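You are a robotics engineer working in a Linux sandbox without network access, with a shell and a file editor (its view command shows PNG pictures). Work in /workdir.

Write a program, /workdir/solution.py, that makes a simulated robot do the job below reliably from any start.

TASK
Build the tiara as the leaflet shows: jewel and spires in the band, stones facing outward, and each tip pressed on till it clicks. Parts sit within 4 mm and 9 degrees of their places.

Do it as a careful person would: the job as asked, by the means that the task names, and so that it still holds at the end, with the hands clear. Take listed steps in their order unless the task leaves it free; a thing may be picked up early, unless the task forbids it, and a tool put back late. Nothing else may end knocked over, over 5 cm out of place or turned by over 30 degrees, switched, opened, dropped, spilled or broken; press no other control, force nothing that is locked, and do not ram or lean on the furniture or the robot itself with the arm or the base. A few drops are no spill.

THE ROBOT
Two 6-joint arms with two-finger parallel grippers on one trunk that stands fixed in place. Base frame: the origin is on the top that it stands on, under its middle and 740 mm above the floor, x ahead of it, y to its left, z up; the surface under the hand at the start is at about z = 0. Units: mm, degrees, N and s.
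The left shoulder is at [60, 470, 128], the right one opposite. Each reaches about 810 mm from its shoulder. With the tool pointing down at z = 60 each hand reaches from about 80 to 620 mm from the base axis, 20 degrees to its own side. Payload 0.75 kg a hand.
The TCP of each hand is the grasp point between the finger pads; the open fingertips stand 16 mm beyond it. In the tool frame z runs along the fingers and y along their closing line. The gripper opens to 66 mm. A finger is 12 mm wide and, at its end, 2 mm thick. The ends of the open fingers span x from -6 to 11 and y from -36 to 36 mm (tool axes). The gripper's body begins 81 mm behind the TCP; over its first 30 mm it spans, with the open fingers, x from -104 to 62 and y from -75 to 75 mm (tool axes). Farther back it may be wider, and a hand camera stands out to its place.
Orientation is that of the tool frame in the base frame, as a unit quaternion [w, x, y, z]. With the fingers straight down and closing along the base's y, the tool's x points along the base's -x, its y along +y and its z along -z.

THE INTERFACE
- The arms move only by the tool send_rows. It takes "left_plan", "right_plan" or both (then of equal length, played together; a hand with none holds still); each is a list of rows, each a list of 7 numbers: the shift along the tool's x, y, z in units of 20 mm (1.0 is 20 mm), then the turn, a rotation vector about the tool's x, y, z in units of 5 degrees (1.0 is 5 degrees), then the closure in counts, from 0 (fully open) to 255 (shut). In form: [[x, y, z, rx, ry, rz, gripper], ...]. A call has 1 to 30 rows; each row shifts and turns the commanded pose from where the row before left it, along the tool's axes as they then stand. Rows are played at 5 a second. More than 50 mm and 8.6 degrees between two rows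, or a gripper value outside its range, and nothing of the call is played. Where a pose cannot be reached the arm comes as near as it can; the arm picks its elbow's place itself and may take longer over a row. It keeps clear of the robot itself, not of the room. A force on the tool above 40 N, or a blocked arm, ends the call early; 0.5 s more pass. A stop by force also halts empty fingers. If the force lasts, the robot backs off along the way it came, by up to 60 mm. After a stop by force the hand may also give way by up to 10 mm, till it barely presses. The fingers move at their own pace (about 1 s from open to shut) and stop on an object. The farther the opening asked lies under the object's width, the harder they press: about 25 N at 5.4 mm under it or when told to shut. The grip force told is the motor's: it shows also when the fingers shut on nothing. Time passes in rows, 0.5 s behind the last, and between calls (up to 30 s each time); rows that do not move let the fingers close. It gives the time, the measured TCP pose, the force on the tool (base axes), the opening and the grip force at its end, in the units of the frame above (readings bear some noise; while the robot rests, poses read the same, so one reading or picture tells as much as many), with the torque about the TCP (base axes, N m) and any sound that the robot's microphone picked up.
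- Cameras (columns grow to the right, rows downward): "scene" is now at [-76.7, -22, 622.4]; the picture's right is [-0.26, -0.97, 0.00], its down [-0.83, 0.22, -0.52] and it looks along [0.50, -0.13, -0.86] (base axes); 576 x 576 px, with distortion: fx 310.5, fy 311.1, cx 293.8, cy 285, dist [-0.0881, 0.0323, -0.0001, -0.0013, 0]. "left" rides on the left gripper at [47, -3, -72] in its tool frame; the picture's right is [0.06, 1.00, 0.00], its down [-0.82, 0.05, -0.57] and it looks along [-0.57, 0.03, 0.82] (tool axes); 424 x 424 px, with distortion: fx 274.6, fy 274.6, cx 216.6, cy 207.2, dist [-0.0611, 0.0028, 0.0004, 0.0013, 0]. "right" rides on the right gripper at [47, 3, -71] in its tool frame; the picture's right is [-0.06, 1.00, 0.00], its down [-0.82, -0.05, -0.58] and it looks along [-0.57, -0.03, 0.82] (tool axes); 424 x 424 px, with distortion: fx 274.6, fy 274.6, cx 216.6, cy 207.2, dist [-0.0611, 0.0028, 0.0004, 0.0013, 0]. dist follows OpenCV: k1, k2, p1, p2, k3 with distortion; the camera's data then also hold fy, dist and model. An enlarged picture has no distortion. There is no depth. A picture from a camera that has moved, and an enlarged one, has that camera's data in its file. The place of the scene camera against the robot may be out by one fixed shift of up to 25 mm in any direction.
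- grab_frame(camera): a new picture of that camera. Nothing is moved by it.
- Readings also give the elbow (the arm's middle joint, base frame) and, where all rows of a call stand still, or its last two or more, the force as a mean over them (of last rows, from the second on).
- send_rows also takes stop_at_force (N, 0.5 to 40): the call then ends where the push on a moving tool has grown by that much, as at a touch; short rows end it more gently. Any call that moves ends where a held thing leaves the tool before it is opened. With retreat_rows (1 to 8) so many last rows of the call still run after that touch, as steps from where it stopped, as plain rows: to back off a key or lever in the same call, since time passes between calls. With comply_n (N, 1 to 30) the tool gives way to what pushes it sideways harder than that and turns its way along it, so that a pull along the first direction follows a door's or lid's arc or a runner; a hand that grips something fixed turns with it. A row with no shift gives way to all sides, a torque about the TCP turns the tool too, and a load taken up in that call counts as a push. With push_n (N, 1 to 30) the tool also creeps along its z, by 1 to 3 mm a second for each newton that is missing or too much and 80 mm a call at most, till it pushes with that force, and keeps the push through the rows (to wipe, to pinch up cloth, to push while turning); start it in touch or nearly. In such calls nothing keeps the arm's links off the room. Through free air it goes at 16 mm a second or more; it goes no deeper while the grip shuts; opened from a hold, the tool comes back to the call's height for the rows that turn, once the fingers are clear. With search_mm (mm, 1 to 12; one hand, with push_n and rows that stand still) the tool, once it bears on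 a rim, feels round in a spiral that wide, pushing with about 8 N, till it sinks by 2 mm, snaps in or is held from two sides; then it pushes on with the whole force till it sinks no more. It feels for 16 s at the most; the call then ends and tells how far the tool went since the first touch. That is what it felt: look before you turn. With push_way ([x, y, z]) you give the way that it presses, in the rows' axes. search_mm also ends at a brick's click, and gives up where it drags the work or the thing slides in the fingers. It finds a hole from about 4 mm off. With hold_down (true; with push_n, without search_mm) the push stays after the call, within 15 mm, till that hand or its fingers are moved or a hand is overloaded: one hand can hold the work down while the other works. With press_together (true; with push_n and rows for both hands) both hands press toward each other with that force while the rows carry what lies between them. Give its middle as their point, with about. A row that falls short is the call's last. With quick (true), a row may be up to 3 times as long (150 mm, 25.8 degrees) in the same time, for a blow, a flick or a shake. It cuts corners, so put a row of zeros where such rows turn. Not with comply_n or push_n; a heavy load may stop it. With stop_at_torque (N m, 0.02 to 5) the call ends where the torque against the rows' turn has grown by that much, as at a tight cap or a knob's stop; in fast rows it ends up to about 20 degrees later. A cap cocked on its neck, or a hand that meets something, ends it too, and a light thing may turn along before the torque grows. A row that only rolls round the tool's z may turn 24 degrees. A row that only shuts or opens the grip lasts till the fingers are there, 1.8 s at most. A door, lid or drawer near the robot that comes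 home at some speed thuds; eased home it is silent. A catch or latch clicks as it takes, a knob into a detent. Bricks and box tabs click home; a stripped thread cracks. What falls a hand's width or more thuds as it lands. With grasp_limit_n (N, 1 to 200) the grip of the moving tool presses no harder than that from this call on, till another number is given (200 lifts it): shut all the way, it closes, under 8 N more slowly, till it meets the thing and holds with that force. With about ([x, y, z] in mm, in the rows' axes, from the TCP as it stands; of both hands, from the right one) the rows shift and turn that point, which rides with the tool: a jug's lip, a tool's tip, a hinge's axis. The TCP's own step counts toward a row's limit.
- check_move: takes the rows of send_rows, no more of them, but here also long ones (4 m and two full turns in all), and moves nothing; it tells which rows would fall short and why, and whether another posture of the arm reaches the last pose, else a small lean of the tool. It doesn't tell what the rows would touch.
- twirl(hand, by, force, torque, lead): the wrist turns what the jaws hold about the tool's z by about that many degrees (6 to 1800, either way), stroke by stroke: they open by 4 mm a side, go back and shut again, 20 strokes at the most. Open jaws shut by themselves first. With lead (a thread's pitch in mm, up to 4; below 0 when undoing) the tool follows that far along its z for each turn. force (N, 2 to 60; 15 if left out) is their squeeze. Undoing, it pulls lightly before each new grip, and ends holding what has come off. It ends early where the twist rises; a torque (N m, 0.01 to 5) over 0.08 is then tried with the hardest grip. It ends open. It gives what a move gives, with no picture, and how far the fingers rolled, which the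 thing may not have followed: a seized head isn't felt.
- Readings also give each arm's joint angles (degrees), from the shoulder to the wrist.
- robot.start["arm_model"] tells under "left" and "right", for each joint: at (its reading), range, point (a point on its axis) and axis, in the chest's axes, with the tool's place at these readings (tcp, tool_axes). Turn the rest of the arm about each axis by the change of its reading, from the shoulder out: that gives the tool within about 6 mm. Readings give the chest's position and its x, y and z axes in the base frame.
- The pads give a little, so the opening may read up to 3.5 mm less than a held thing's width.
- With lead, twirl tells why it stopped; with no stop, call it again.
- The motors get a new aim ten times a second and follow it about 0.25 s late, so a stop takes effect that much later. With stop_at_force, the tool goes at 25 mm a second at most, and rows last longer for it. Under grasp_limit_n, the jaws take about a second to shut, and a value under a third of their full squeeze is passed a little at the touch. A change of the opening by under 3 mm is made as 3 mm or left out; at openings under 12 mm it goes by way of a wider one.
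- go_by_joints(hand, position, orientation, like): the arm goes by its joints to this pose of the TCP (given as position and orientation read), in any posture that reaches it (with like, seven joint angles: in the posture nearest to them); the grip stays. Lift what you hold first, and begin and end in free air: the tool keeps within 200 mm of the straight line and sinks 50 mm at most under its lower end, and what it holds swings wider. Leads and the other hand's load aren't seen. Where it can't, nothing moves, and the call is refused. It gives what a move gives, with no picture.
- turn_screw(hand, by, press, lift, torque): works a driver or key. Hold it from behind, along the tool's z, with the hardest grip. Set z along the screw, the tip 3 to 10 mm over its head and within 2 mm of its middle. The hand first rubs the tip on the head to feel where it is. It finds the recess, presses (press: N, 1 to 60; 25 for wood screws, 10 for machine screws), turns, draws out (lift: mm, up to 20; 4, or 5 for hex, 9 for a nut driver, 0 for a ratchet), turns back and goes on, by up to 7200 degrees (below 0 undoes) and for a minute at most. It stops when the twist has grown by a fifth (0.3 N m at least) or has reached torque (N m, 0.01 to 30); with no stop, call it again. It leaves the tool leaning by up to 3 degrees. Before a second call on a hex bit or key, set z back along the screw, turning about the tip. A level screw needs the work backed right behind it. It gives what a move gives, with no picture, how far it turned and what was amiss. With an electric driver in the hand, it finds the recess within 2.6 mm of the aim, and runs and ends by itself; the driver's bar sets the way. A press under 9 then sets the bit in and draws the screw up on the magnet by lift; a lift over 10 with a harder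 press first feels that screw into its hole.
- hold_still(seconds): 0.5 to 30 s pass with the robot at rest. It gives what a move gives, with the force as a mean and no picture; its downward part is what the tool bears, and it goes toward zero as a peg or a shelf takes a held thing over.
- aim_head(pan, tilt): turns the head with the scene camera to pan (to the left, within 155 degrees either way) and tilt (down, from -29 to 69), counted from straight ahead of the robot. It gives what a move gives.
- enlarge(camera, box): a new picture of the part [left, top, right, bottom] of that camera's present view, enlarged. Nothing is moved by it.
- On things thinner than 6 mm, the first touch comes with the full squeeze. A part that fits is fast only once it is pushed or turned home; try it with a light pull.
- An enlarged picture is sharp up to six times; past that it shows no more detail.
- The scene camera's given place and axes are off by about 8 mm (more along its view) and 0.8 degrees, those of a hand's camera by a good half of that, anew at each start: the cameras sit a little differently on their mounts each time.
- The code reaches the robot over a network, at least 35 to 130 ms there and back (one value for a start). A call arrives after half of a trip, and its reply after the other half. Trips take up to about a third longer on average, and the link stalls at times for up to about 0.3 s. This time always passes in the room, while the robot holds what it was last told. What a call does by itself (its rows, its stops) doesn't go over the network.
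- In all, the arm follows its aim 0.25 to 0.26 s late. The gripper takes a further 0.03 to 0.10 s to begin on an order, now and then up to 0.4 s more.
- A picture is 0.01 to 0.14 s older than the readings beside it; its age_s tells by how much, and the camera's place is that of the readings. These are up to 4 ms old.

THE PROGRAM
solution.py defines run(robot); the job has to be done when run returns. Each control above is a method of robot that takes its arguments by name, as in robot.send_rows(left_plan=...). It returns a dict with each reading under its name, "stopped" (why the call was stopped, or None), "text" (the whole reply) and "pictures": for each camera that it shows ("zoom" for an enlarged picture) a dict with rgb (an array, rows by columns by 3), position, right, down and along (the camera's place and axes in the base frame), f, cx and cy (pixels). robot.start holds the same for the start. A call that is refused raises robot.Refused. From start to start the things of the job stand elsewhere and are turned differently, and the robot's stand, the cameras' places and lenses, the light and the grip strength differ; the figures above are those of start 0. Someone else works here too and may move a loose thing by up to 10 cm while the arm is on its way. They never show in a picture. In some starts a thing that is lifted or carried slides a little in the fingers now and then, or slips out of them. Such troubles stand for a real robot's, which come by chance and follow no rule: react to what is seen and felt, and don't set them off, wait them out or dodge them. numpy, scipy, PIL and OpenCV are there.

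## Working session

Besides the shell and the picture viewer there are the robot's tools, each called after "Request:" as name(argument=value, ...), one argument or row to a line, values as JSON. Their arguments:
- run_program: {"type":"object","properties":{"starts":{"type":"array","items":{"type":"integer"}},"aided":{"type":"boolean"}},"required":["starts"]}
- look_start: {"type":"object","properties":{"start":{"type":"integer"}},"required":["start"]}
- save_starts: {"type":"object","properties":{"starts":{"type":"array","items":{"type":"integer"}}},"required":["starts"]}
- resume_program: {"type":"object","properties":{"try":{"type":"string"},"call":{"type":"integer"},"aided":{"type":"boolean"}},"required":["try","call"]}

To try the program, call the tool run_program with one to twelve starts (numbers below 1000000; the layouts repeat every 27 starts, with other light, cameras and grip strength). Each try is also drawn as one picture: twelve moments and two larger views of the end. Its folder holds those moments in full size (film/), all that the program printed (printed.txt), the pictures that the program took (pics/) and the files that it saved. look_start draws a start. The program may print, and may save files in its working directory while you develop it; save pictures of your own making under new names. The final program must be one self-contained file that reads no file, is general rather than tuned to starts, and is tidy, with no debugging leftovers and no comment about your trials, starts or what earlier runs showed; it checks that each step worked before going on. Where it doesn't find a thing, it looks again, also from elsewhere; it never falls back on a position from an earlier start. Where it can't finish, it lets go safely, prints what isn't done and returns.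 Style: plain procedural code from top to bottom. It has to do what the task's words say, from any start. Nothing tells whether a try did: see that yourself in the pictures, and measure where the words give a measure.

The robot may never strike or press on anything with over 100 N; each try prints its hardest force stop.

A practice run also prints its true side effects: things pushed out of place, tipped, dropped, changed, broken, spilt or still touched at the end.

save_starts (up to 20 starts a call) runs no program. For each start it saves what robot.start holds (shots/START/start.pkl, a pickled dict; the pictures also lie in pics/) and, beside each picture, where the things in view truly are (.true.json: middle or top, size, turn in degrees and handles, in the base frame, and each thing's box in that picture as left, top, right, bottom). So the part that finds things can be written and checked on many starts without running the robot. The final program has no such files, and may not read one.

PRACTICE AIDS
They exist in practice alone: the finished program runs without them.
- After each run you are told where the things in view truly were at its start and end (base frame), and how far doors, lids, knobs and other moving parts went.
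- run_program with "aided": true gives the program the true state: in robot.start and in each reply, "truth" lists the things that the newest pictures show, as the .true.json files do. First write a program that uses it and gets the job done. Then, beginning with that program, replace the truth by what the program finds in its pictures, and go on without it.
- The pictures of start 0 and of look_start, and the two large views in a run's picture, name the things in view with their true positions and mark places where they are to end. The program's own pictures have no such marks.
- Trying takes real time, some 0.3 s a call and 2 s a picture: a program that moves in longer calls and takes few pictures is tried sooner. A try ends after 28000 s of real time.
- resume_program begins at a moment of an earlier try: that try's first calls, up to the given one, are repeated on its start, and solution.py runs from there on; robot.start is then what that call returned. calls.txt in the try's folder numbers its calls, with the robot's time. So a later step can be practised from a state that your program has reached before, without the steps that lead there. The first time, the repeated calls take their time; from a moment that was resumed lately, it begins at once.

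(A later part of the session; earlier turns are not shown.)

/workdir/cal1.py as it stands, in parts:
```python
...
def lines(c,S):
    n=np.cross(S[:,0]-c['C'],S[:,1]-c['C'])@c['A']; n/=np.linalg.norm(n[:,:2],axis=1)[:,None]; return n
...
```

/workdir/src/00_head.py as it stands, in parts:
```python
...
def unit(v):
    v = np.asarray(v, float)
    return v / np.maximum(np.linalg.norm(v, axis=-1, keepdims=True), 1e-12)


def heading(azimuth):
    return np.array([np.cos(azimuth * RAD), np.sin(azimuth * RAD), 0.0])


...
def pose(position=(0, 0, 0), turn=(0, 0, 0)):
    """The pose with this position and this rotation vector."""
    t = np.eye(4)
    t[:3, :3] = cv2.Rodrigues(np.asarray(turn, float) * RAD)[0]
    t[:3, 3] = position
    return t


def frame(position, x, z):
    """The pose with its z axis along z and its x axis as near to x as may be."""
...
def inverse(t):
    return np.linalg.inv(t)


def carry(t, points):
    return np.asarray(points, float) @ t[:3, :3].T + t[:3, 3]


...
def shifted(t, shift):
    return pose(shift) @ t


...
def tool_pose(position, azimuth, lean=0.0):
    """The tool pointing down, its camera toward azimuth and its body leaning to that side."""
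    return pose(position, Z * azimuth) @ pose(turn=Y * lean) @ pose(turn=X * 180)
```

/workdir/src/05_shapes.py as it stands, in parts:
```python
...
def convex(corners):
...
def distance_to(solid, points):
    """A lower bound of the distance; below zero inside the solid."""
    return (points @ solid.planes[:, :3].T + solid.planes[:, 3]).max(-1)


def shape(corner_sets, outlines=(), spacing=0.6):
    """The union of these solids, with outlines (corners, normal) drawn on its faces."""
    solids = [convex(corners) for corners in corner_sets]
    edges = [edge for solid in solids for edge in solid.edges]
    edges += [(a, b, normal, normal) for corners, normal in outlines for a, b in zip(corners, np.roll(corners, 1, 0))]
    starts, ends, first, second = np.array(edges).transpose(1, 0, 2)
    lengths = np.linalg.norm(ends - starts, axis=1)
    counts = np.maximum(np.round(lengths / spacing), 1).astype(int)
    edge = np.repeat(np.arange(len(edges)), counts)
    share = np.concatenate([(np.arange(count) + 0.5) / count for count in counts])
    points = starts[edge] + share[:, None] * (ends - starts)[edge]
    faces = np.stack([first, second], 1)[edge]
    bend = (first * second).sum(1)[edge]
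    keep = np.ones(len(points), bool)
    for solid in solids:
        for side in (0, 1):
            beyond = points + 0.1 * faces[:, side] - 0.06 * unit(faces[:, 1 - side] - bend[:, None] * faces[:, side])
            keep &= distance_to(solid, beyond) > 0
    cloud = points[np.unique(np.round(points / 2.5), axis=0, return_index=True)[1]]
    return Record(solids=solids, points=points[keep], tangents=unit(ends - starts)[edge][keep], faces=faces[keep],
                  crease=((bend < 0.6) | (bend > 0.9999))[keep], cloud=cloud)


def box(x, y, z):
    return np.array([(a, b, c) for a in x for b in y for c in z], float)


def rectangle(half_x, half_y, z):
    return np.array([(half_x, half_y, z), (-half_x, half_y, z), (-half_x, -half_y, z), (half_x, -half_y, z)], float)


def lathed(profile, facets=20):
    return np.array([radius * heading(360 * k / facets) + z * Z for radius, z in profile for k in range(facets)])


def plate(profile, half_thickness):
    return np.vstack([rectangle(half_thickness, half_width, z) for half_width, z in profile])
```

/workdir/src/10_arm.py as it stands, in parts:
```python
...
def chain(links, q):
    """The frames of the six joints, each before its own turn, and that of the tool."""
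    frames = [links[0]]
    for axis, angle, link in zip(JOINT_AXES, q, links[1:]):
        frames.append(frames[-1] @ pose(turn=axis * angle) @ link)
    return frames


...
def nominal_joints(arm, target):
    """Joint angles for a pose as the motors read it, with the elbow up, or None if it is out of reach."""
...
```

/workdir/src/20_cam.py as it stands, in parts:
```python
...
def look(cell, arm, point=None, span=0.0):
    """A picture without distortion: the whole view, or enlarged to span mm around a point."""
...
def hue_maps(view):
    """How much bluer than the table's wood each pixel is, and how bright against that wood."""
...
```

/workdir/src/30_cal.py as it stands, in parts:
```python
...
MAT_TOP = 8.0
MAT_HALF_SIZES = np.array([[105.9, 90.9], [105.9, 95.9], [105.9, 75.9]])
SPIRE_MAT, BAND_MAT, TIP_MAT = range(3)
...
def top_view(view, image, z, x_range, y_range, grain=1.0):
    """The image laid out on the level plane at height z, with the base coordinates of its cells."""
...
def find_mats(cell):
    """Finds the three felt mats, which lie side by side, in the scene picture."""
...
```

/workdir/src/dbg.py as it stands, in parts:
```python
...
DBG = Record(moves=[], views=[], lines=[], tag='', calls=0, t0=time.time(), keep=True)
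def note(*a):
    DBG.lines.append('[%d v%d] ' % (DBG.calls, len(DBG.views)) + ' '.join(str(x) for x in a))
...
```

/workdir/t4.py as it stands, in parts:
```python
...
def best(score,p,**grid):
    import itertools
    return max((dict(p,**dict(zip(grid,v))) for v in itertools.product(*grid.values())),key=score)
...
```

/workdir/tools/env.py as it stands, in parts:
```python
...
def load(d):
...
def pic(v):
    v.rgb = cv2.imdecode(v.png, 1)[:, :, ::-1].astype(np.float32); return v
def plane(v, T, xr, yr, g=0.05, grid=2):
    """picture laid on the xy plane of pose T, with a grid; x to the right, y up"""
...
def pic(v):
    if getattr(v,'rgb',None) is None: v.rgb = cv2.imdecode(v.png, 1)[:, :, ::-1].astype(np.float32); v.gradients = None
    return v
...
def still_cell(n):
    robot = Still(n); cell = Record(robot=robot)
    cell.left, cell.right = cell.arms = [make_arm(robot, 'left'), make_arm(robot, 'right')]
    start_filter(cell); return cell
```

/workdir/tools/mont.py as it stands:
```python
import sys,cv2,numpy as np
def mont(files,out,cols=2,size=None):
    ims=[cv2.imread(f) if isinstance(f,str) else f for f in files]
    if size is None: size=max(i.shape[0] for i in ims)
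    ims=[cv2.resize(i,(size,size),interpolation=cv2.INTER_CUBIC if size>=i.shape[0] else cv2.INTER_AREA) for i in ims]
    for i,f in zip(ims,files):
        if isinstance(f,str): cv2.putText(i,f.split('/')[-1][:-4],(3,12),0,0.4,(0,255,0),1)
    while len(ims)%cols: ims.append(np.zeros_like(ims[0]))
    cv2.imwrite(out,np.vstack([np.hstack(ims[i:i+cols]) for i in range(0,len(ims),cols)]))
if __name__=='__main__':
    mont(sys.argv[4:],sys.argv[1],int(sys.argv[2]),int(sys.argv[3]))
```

View /workdir/v/s.png

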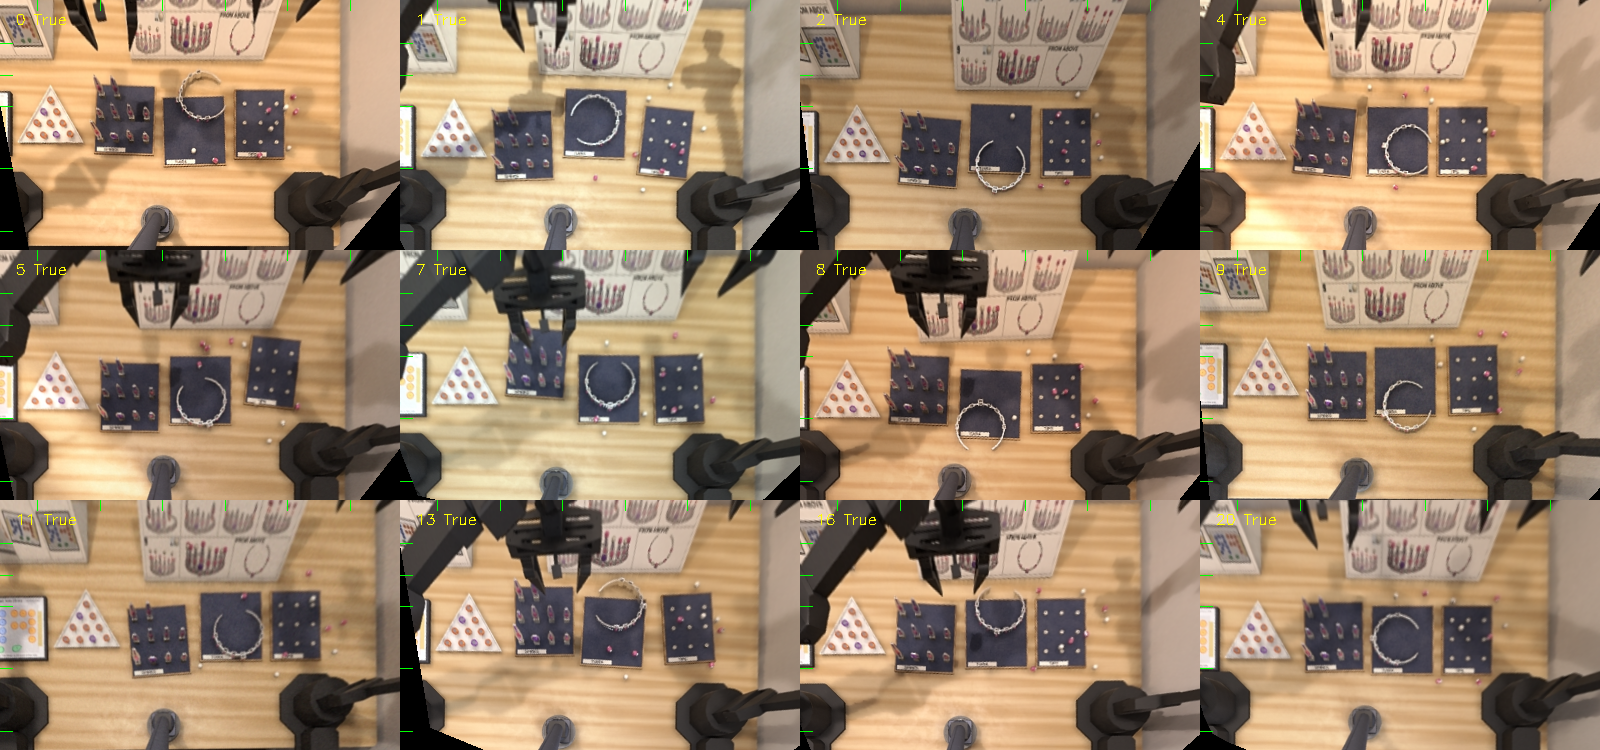

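```bash
cd /workdir && export OMP_NUM_THREADS=1 && python - <<'E'
s=open('src/05_shapes.py').read()
s=s.replace("np.round(points / 2.5)","np.round(points / (4 * spacing))")
open('src/05_shapes.py','w').write(s)
E
cat > src/06_parts.py <<'E'
# ---------------------------------------------------------------- the kit and the hand
# The jewel and the spires have their origin under the tab and their stones toward x. A tip has its
# origin under the collar. The band has its origin under the ring's centre and its front toward x.

SOCKET_TOP, SEAT, PIN = 17.1, 3.0, 6.0
SOCKETS = {k: pose(turn=Z * 22 * k) @ pose((72, 0, 0)) for k in range(-4, 5)} | {'front': pose((81.25, 0, 0))}
HEIGHTS = {'front jewel': 38.4, 'tallest spire': 87.2, 'tall spire': 74.7, 'medium spire': 64.5,
           'short spire': 55.6, 'shortest spire': 46.6, 'crystal tip': 17.0, 'pearl tip': 15.3}
SPIRES = ('tallest spire', 'tall spire', 'medium spire', 'short spire', 'shortest spire')
HOLDERS = [pose((-69.8 + 68 * row, 70 - 47 * column, 0), Z * 180)
           for row, columns in enumerate((4, 4, 2)) for column in range(columns)]
PEGS = [pose((x, y, 0)) for x in (-50, 5, 60) for y in (-45, 0, 45)]


def band_shape():
    def wall(angles, radius, height):
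        return [[heading(angle) * r + Z * z for angle in pair for r in (radius - 1.85, radius + 1.85)
                 for z in (0, height)] for pair in zip(angles, angles[1:])]
    solids = [carry(socket, box((-4.65, 4.65), (-7.15, 7.15), (0, SOCKET_TOP))) for socket in SOCKETS.values()]
    solids += wall(np.arange(-88, 89, 22), 74.3, 15)
    solids += wall(np.linspace(90, 146, 5), 73.8, 9) + wall(np.linspace(-90, -146, 5), 73.8, 9)
    return shape(solids, [(carry(socket, rectangle(3.37, 5.85, SOCKET_TOP)), Z) for socket in SOCKETS.values()])


def spire_shape(height):
    top = height - PIN
    outline = zip((6.85, 10.5, 7.6, 4.0), 13.8 + (top - 13.8) * np.array([0, 0.39, 0.72, 1]))
    return shape([plate(outline, 1.95), plate([(4.6, 0), (4.6, 14)], 1.95),
                  lathed([(1.55, top - 1), (1.55, height - 1), (0.95, height)], 12)])


def jewel_shape():
    stone = carry(pose((0, 0, 26), Y * 90), lathed([(9.9, 1.9), (5.5, 7)], 12))
    return shape([plate([(5.1, 13.6), (12.4, 20.9), (12.4, 31.1), (5.1, 38.4)], 2), stone,
                  plate([(4.6, 0), (4.6, 14)], 1.95)])


def tip_shape(profile):
    return shape([lathed([(5, 0), (5, 3)]), lathed(profile)], [(lathed([(2.8, 0)]), -Z)])


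SHAPES = {name: spire_shape(HEIGHTS[name]) for name in SPIRES} | {
    'front jewel': jewel_shape(), 'band': band_shape(),
    'crystal tip': tip_shape([(4.5, 2.8), (6.95, 6), (6.95, 14), (2.5, 17)]),
    'pearl tip': tip_shape([(4.6, 2.8), (7, 5), (7, 11), (5.4, 14), (2.2, 15.3)]),
    'holder': shape([box((-5.5, 5.5), (-8.1, 8.1), (0, 14.1))], [(rectangle(2.4, 5.2, 14.1), Z)]),
    'peg': shape([lathed([(5.3, 0), (5.3, 3)]), lathed([(1.5, 2), (1.5, 9)], 8)])}

FINGER_END = np.array([3.55, 0, 15.5])
FINGER_SECTIONS = [[(-1.5, 0, 15.5), (8.6, 0, 15.5), (-1.5, 1.65, 15.5), (8.6, 1.65, 15.5)],
                   [(-15.3, 4.1, -22), (15.8, 4.1, -22), (-18, 15.8, -22), (17, 15.8, -22)],
                   box((-28, 26), (6.5, 29), [-45]), box((-30, 32), (6.5, 31), [-78])]
FINGER_TIP = shape([np.vstack(FINGER_SECTIONS[:2])])
FINGER_ROOT = shape([np.vstack(FINGER_SECTIONS[1:])], spacing=2)
SIDE_CAMERA = [(x, y, z) for x, z in ((-100, -92), (-114, -118), (-55, -148), (-44, -118)) for y in (-27, 27)]
HAND = shape([box((-33, 29), (-81, 81), (-105, -74)), box((25, 67), (-16, 16), (-102, -69)), SIDE_CAMERA,
              box((-44, 44), (-44, 44), (-225, -100))], spacing=4)
FOREARM = shape([box((-33, 33), (-45, 45), (-33, 290))], spacing=6)
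UPPER_ARM = shape([box((-30, 30), (-42, 42), (110, 330))], spacing=6)


def thing(name, at, form=None):
    return Record(name=name, pose=at, shape=form or SHAPES[name])


E
cat > src/50_room.py <<'E'
# ---------------------------------------------------------------- the room, and keeping clear of it

def straight_edge(along, across):
    """The line across = a + b * along that most of the samples lie on, and those samples."""
    pairs = np.random.default_rng(0).integers(len(along), size=(200, 2)).T
    slopes = (across[pairs[0]] - across[pairs[1]]) / (along[pairs[0]] - along[pairs[1]] + 0.01)
    on_line = np.abs(across[pairs[0], None] + slopes[:, None] * (along - along[pairs[0], None]) - across) < 3
    on_line = on_line[np.argmax(on_line.sum(1) * (np.abs(slopes) < 0.25))]
    return np.polyfit(along[on_line], across[on_line], 1)[::-1], along[on_line]


def find_room(cell):
    """The fixed things: the table, the mats, the robot's feet, the leaflet behind and the wall on the right."""
    view = look(cell, None)
    blue = hue_maps(view)[0]
    far = cell.mats[BAND_MAT][0, 3] + 125
    paper, points = top_view(view, blue, 0, (far, far + 260), (-480, 200), 2)
    paper = paper > 0.22
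    ahead = np.cumsum(paper, 0)
    foot = paper[:-20] & (ahead[20:] - ahead[:-20] > 16)
    columns = foot.any(0)
    if columns.sum() < 80:
        return False
    (x, slope), ys = straight_edge(points[0, columns, 1], points[foot.argmax(0)[columns], 0, 0])
    leaflet = [(x + slope * y + back, y, z) for y in (ys.min() - 12, ys.max() + 12)
               for back, z in ((-4, 0), (LEAFLET_SLOPE * 300 - 4, 300), (200, 300), (200, 0))]
    plaster, points = top_view(view, blue, 0, (220, 520), (-760, -540), 2)
    plaster, points = plaster[:, ::-1] > 0.17, points[:, ::-1]
    beside = np.cumsum(plaster, 1)
    foot = plaster[:, :-12] & (beside[:, 12:] - beside[:, :-12] > 10)
    rows = foot.any(1)
    (y, slant), _ = straight_edge(points[rows, 0, 0], points[0, foot.argmax(1)[rows], 1]) if rows.sum() > 50 \
        else ((-760, 0), None)
    wall = [(x, y + slant * x + back, z) for x in (-400, 900) for back in (4, -300) for z in (0, 900)]
    note('room', 'leaflet x %.0f slope %.2f y %.0f..%.0f' % (x, slope, ys.min(), ys.max()), 'wall %.0f %.2f' % (y, slant))  #DBG
    feet = [carry(pose(arm.links[0][:3, 3] * [1, 1, 0]), lathed(profile, 8))
            for arm in cell.arms for profile in ([(122, 0), (122, 30), (85, 90)], [(75, 0), (75, 185)])]
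    pole = [lathed([(62, 0), (62, 30), (40, 60)], 8), lathed([(40, 0), (40, 700)], 8)]
    other_kit = carry(cell.mats[SPIRE_MAT], box((-130, 330), (112, 500), (-8, 20)))
    mats = [carry(mat, box((-x - 4, x + 4), (-y - 4, y + 4), (-30, 0)))
            for mat, (x, y) in zip(cell.mats, MAT_HALF_SIZES)]
    cell.floors = [convex(corners) for corners in [box((-900, 900), (-900, 900), (-300, 0)), *mats]]
    cell.walls = [convex(corners) for corners in [leaflet, wall, other_kit, *feet, *pole]]
    cell.fixtures = [thing('holder', cell.mats[SPIRE_MAT] @ holder) for holder in HOLDERS]
    cell.fixtures += [thing('peg', cell.mats[TIP_MAT] @ peg) for peg in PEGS]
    return True


def ground(cell, point):
    """The height of the mat or the table under a point."""
    below = np.array([point[0], point[1], -10])
    return MAT_TOP if any(distance_to(mat, below) < 0 for mat in cell.floors[1:]) else 0.0


def limbs(arm, q=None, opening=None):
    """The arm's moving parts, as things."""
    frames = chain(arm.bent_links, arm.q if q is None else q)
    q = arm.q if q is None else q
    jaws = [frames[-1] @ np.diag([1, side, 1, 1]) @ pose(Y * (arm.opening if opening is None else opening) / 2)
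            for side in (1, -1)]
    return [thing('finger', jaw, form) for form in (FINGER_TIP, FINGER_ROOT) for jaw in jaws] + [
        thing('hand', frames[-1], HAND), thing('forearm', frames[2] @ pose(turn=Y * q[2]), FOREARM),
        thing('upper arm', frames[1] @ pose(turn=Y * q[1]), UPPER_ARM)]


def cloud_of(things):
    return np.vstack([np.zeros((0, 3))] + [carry(each.pose, each.shape.cloud) for each in things])


def obstacles(cell, arm, but=()):
    """Points on all that stands about, and on the other arm."""
    other = cell.left if arm is cell.right else cell.right
    but = [id(each) for each in (*but, arm.load)]
    return cloud_of([each for each in cell.fixtures + cell.parts if id(each) not in but] + limbs(other))


def distance_from(things, cloud, limit=25.0):
    """How near the points come to the things, up to the limit."""
    for each in things:
        local = carry(inverse(each.pose), cloud)
        local = local[(np.abs(local - each.shape.middle) < each.shape.half + max(limit, 0)).all(1)]
        if len(local):
            limit = min(limit, *(distance_to(solid, local).min() for solid in each.shape.solids))
    return limit


def clearance(cell, moving, cloud, limit=25.0):
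    """How near the moving things come to the points or to the room, up to the limit."""
    points = cloud_of(moving)
    for solid in cell.floors + cell.walls:
        limit = min(limit, distance_to(solid, points).min())
    return distance_from(moving, cloud, limit) if limit > 0 else limit


def joint_room(arm, q):
    """How many degrees the joints are from their limits, from a stretched elbow and from a straight wrist."""
    return min(q[1] + 95, 68 - q[1], (q[2] - 24) * 1.5, 168 - q[2], 170 - abs(q[3]), q[4] - 16, 122 - q[4],
               171 - abs(q[5]))


E
python - <<'E'
s=open('src/05_shapes.py').read()
s=s.replace("cloud=cloud)","cloud=cloud, middle=(low + high) / 2, half=(high - low) / 2)").replace("    cloud = points[","    low, high = points.min(0), points.max(0)\n    cloud = points[")
s=s.replace("    return Record(solids=solids, points=points[keep], tangents=unit(ends - starts)[edge][keep], faces=faces[keep],\n                  crease=((bend < 0.6) | (bend > 0.9999))[keep], cloud=cloud, middle=(low + high) / 2, half=(high - low) / 2)",
"    return Record(solids=solids, points=points[keep], tangents=unit(ends - starts)[edge][keep], faces=faces[keep],\n                  crease=((bend < 0.6) | (bend > 0.9999))[keep], cloud=cloud, middle=(low + high) / 2,\n                  half=(high - low) / 2)")
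s=s.replace("    cloud = points[np.unique(np.round(points / (4 * spacing)), axis=0, return_index=True)[1]]\n","    cloud = points[np.unique(np.round(points / (4 * spacing)), axis=0, return_index=True)[1]]\n")
open('src/05_shapes.py','w').write(s)
E
sed -i '1a LEAFLET_SLOPE = 0.3' src/50_room.py
cat > t6.py <<'E'
exec(open('tools/env.py').read())
print({k:len(v.cloud) for k,v in SHAPES.items()},[len(v.cloud) for v in (FINGER_TIP,FINGER_ROOT,HAND,FOREARM,UPPER_ARM)])
for n in range(27):
    c=still_cell(n); ok=find_mats(c); ok2=find_room(c); print(n,ok,ok2,DBG.lines[-1][-60:], [m[:2,3].round().tolist() for m in c.mats])
cell,V,M=load('runs/009_start17')
for v in V[:5]: v.pose=cell.scene_pose
side([plane(V[3],cell.mats[2]@pose((0,0,3)),(-110,110),(-80,80),0.3,20), cv2.resize(pic(V[46]).rgb[:,:,::-1].astype(np.uint8),(533,533))])
E
python t6.py
```

```text
{'tallest spire': 190, 'tall spire': 178, 'medium spire': 155, 'short spire': 150, 'shortest spire': 134, 'front jewel': 189, 'band': 1586, 'crystal tip': 160, 'pearl tip': 144, 'holder': 72, 'peg': 52} [139, 82, 190, 72, 56]
0 True True v2] room leaflet x 551 slope 0.01 y -324..96 wall -571 -0.00 [[352.0, 117.0], [315.0, -102.0], [338.0, -310.0]]
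1 True True v4] room leaflet x 505 slope 0.03 y -346..58 wall -577 -0.02 [[270.0, 122.0], [339.0, -105.0], [280.0, -330.0]]
2 True True  v6] room leaflet x 453 slope 0.01 y -400..20 wall -593 0.00 [[250.0, 102.0], [291.0, -122.0], [278.0, -331.0]]
3 True True v8] room leaflet x 515 slope 0.01 y -420..-2 wall -642 -0.01 [[362.0, 57.0], [345.0, -169.0], [330.0, -377.0]]
4 True True 10] room leaflet x 496 slope 0.01 y -324..92 wall -581 -0.01 [[286.0, 118.0], [283.0, -113.0], [283.0, -319.0]]
5 True True 2] room leaflet x 490 slope -0.00 y -288..70 wall -589 -0.00 [[264.0, 101.0], [286.0, -122.0], [344.0, -351.0]]
6 True True 14] room leaflet x 529 slope 0.04 y -366..52 wall -637 -0.01 [[302.0, 50.0], [317.0, -170.0], [309.0, -398.0]]
7 True True ] room leaflet x 516 slope -0.01 y -362..-44 wall -622 -0.00 [[374.0, 79.0], [290.0, -149.0], [290.0, -370.0]]
8 True True ] room leaflet x 451 slope -0.03 y -286..132 wall -560 -0.00 [[288.0, 135.0], [242.0, -89.0], [262.0, -299.0]]
9 True True ] room leaflet x 491 slope -0.01 y -306..114 wall -619 -0.01 [[301.0, 77.0], [314.0, -137.0], [320.0, -353.0]]
10 True True 2] room leaflet x 470 slope 0.05 y -168..198 wall -579 -0.00 [[232.0, 116.0], [275.0, -103.0], [280.0, -309.0]]
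11 True True v24] room leaflet x 483 slope 0.00 y -364..52 wall -693 0.01 [[284.0, 9.0], [330.0, -219.0], [334.0, -425.0]]
12 True True 26] room leaflet x 517 slope 0.02 y -322..98 wall -585 -0.01 [[270.0, 105.0], [319.0, -121.0], [331.0, -366.0]]
13 True True ] room leaflet x 506 slope -0.01 y -376..118 wall -631 -0.01 [[347.0, 55.0], [311.0, -163.0], [325.0, -401.0]]
14 True True 0] room leaflet x 529 slope -0.03 y -354..62 wall -655 -0.00 [[337.0, 36.0], [346.0, -184.0], [319.0, -387.0]]
15 True True 32] room leaflet x 482 slope -0.02 y -328..10 wall -592 0.01 [[338.0, 99.0], [266.0, -121.0], [270.0, -327.0]]
16 True True 34] room leaflet x 491 slope -0.02 y -282..76 wall -579 0.01 [[294.0, 115.0], [307.0, -109.0], [310.0, -314.0]]
17 True True 6] room leaflet x 527 slope -0.02 y -358..60 wall -644 -0.00 [[360.0, 38.0], [317.0, -177.0], [346.0, -395.0]]
18 True True 8] room leaflet x 557 slope -0.01 y -374..90 wall -636 -0.00 [[339.0, 53.0], [341.0, -167.0], [337.0, -369.0]]
19 True True 40] room leaflet x 479 slope 0.01 y -340..72 wall -560 -0.00 [[201.0, 137.0], [271.0, -90.0], [276.0, -297.0]]
20 True True 42] room leaflet x 491 slope 0.02 y -370..46 wall -602 -0.01 [[298.0, 88.0], [287.0, -128.0], [287.0, -334.0]]
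21 True True ] room leaflet x 548 slope -0.02 y -374..108 wall -641 -0.01 [[255.0, 54.0], [336.0, -171.0], [340.0, -376.0]]
22 True True 46] room leaflet x 469 slope 0.03 y -282..138 wall -566 0.00 [[272.0, 129.0], [269.0, -97.0], [270.0, -303.0]]
23 True True 8] room leaflet x 529 slope -0.00 y -360..56 wall -627 -0.00 [[315.0, 64.0], [326.0, -158.0], [327.0, -364.0]]
24 True True 50] room leaflet x 487 slope -0.09 y -362..52 wall -591 0.01 [[340.0, 107.0], [322.0, -117.0], [304.0, -324.0]]
25 True True ] room leaflet x 540 slope -0.01 y -368..-38 wall -629 -0.00 [[405.0, 55.0], [329.0, -160.0], [329.0, -366.0]]
26 True True v54] room leaflet x 466 slope 0.03 y -324..92 wall -577 0.01 [[207.0, 128.0], [261.0, -106.0], [264.0, -311.0]]
```

View /workdir/v/s.png

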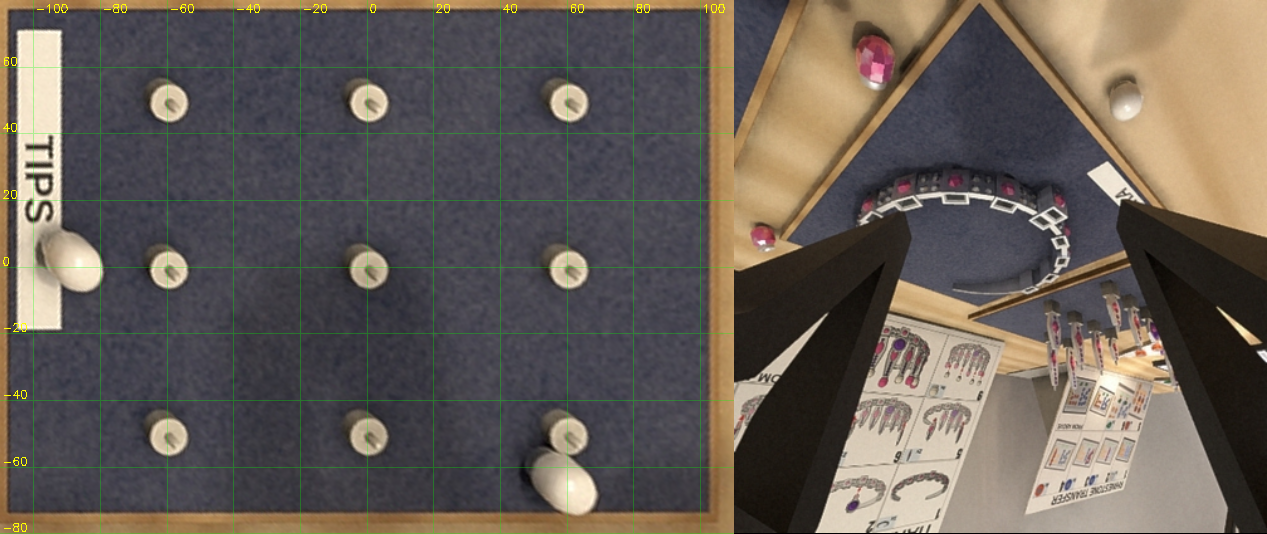

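```bash
cd /workdir && export OMP_NUM_THREADS=1 && sed -i 's/^PEGS = .*/PEGS = [pose((x, y, 0)) for x in (-60, 0, 60) for y in (-50, 0, 50)]/; s/lathed(\[(5.3, 0), (5.3, 3)\]), lathed(\[(1.5, 2), (1.5, 9)\], 8)/lathed([(5.5, 0), (5.5, 4)]), lathed([(1.4, 3), (1.4, 9)], 8)/' src/06_parts.py && cat > t6.py <<'E'
exec(open('tools/env.py').read())
cell,V,M=load('runs/009_start17')
V[0].pose=cell.scene_pose
a=plane(V[0],frame((0,-352,0),X,-Y),(450,750),(-20,330),0.8,50)
b=plane(V[46],frame((0,66,0),X,-Y),(450,750),(-20,330),0.8,50)
side([a,b,pic(V[0]).rgb[:437,:,::-1].astype(np.uint8)])
E
python t6.py
```

```text
(no output)
```

View /workdir/v/s.png

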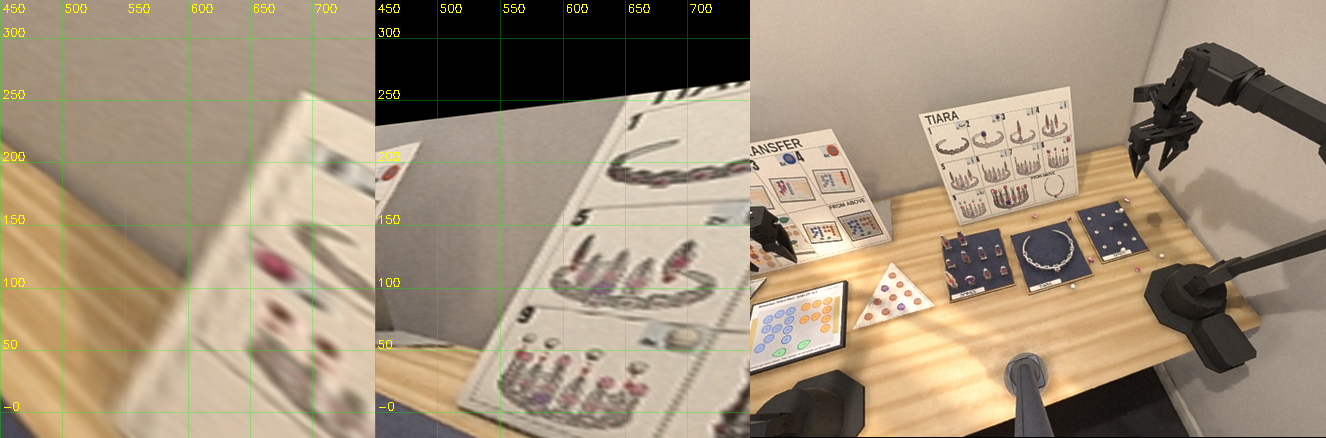

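```bash
cd /workdir && export OMP_NUM_THREADS=1 && sed -i 's/^LEAFLET_SLOPE = 0.3/LEAFLET_SLOPE = 0.5/; s/for y in (ys.min() - 12, ys.max() + 12)/for y in (ys.min() - 12, 900)/' src/50_room.py && cat > t7.py <<'E'
exec(open('tools/env.py').read())
TRAY=['tallest spire','front jewel','short spire','shortest spire','shortest spire','medium spire','medium spire','short spire','tall spire','tall spire']
def grasp(name,side,lean):
    g=26 if name=='front jewel' else HEIGHTS[name]-PIN-12
    return tool_pose(Z*g,90*side,lean)@pose(-FINGER_END)
def ok(cell,arm,T,cloud,w):
    r=99
    for dz in (0,22):
        q=nominal_joints(arm,shifted(T,Z*dz))
        if q is None: return -9
        r=min(r,joint_room(arm,q))
        if r<0: return r
        if dz==0: q0=q
    c=clearance(cell,limbs(arm,q0,w),cloud,6)
    return min(r/3,c)
LE=(-20,0,15,25,35,45,55)
res={}
YA=range(0,360,20)
for n in [int(a) for a in sys.argv[1:]]:
    cell=still_cell(n); find_mats(cell); find_room(cell)
    sp=[thing(nm,cell.mats[0]@h@pose(Z*2.2)) for nm,h in zip(TRAY,HOLDERS)]
    line=''
    cache={}
    for yaw in YA:
        B=thing('band',pose(carry(cell.mats[1],(-20,10,0)),Z*yaw)); left=list(range(10)); placed=[B]; worst=9
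        for k in ('front',0,1,-1,2,-2,3,-3,4,-4):
            nm='front jewel' if k=='front' else SPIRES[abs(k)]; seat=B.pose@SOCKETS[k]@pose(Z*SEAT); best=(-9,None)
            pc=cloud_of(placed)
            for arm in cell.arms:
                for side in (1,-1):
                    for lean in LE:
                        G=grasp(nm,side,lean); pk=[]
                        for i in left:
                            if TRAY[i]!=nm: continue
                            key=(arm.name,side,lean,i,tuple(left))
                            if key not in cache: cache[key]=ok(cell,arm,sp[i].pose@G,cloud_of([sp[j] for j in left if j!=i]+cell.fixtures),14)
                            pk.append((cache[key],i))
                        s,i=max(pk)
                        if s>best[0]:
                            s=min(s,ok(cell,arm,seat@G,pc,8))
                            if s>best[0]: best=(s,i)
            worst=min(worst,best[0])
            if best[0]<0: break
            left.remove(best[1]); placed.append(thing(nm,seat))
        line+='%4s'%('%.1f'%worst if worst>=0 else '.'+str(k)[:2])
    print('%2d'%n,line,flush=True)
E
python -c "print('  ',''.join('%4d'%y for y in range(0,360,20)))"; (python t7.py 0 1 2 3 4 5 6 7 8 9 10 11 12 13 > o1.txt &  python t7.py 14 15 16 17 18 19 20 21 22 23 24 25 26 > o2.txt; wait); cat o1.txt o2.txt
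```

```text
      0  20  40  60  80 100 120 140 160 180 200 220 240 260 280 300 320 340
 0  .-1 .-2 1.3 4.0 5.0 6.0 6.0 6.0 5.8 5.8 5.8 5.8 5.0 2.7  .1  .1  .0 .-1
 1  .-1 .-1 1.4 1.4 5.0 5.3 6.0 5.0 5.5 6.0 6.0 5.2 5.2 4.9 .-1  .1  .0 .-1
 2  .-1 0.4 1.0 1.1 5.0 6.0 6.0 5.4 6.0 6.0 6.0 1.0 1.0 3.2 .-1 .-1 .fr .-1
 3  .-1 .-1 .-1 .-4 .-4 .-4 .-1 .-1 1.4 1.5 .-4 4.1 5.7 .-1  .1 .-1 .-1 .-1
 4  .-1 0.7 0.7 1.1 6.0 6.0 6.0 6.0 5.0 6.0 6.0 2.1 2.5 3.9 .-1  .1  .0 .-1
 5  .-1 1.4 1.6 1.8 5.0 5.5 6.0 5.0 5.0 6.0 6.0 4.0 4.0 5.6 .-1  .1  .0 .-1
 6  .-1 1.5 1.1 1.5 1.5 1.5 .-1 .-1 1.5 1.5 1.5 5.2 6.0 .-1 .-1 .-1 .-1 .-1
 7  .-1 .-1 .-1 1.4 3.1 1.5 3.3 5.0 6.0 6.0 5.4 6.0 6.0 .-1 .-1  .1  .0 .-1
 8  .-2 0.8 1.4 1.6 4.9 6.0 6.0 6.0 6.0 6.0 6.0 3.8 5.9 4.8 .-1 .-1 .-1 .-1
 9  1.6 1.5 1.6 3.0 5.0 1.5 3.5 5.5 6.0 6.0 5.8 6.0 6.0 5.0 .-1  .1 .-1 .-1
10  .-1 0.7 0.7 1.1 6.0 6.0 6.0 6.0 5.5 6.0 6.0 2.1 3.5 3.8 .-1 1.4  .0 .-1
11  1.6 1.1 1.1 1.6 1.6 1.6 1.6 1.6 2.2 6.0 5.8 4.8 2.0 1.6 1.6 1.6 0.4 0.4
12  .-1 .-1 1.1 1.4 5.0 5.0 5.9 5.5 5.5 6.0 6.0 1.2 1.2 3.4 .-1  .1  .0 .-1
13  .-1 .-1 .-4 0.4 1.5 1.5 1.5 1.1 5.0 3.7 1.5 6.0 6.0 2.0  .1  .1 .-1 .-1
14  .-1 .-1 .-1 .-1 .-1 .-1 .-1 .-1 1.5 1.5 1.5 2.4 5.2 .-1 .-1 .-1 .-1 .-1
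15  .-1 0.5 0.7 4.5 6.0 6.0 6.0 5.0 5.0 6.0 6.0 6.0 6.0 3.5 .-1  .1  .0 .-1
16  .-1 0.7 1.2 2.0 5.0 6.0 6.0 5.3 5.5 6.0 6.0 4.0 4.0 5.4 .-1  .1  .0 .-1
17  .-1 .-1 .-1 0.4 0.4 0.4 .-1 .-1 1.5 1.5 1.5 4.9 5.4 .-1  .1  .1 .-1 .-1
18  .-1 .-1 .-1 1.5 1.5 1.5 .-1 .-1 1.5 1.5 1.5 4.4 5.9 .-1 .-1 .-1 .-1 .-1
19  0.6 .-3 0.6 0.4 5.9 6.0 6.0 6.0 5.0 6.0 6.0 2.6 3.4 2.8 .-1 1.4 .fr .-1
20  0.1 1.5 1.4 1.4 5.0 6.0 6.0 5.0 5.5 6.0 6.0 6.0 6.0 5.2 .-1  .1 .-1 .-1
21  1.1 1.0 1.1 1.6 1.6 1.6 1.6 1.6 4.9 4.9 4.7 3.8 3.8 1.6 1.6 1.1 0.4 0.4
22  .-2 0.2 0.7 1.6 6.0 6.0 6.0 6.0 5.0 6.0 6.0 3.5 4.5 4.9 .-1 .-1 .-1 .-1
23  .-1 1.5 1.1 1.5 1.5 1.5 1.5 .-1 4.8 3.0 1.5 6.0 6.0 2.3 .-1 .-1 .-1 .-1
24  .-1 .-1 1.4 1.4 5.0 5.3 6.0 5.0 6.0 6.0 6.0 6.0 6.0 2.8  .1  .1  .0 .-1
25  .-1 .-1 .-1 .-1 .-1 .-1 .-1 .-1 1.4 1.5 .-4 5.7 5.6 2.0  .1  .1  .0 .-1
26  0.6 0.6 0.7 1.1 2.9 6.0 6.0 6.0 5.0 6.0 6.0 2.6 2.3 4.2 .-1 1.4  .0 .-1
```

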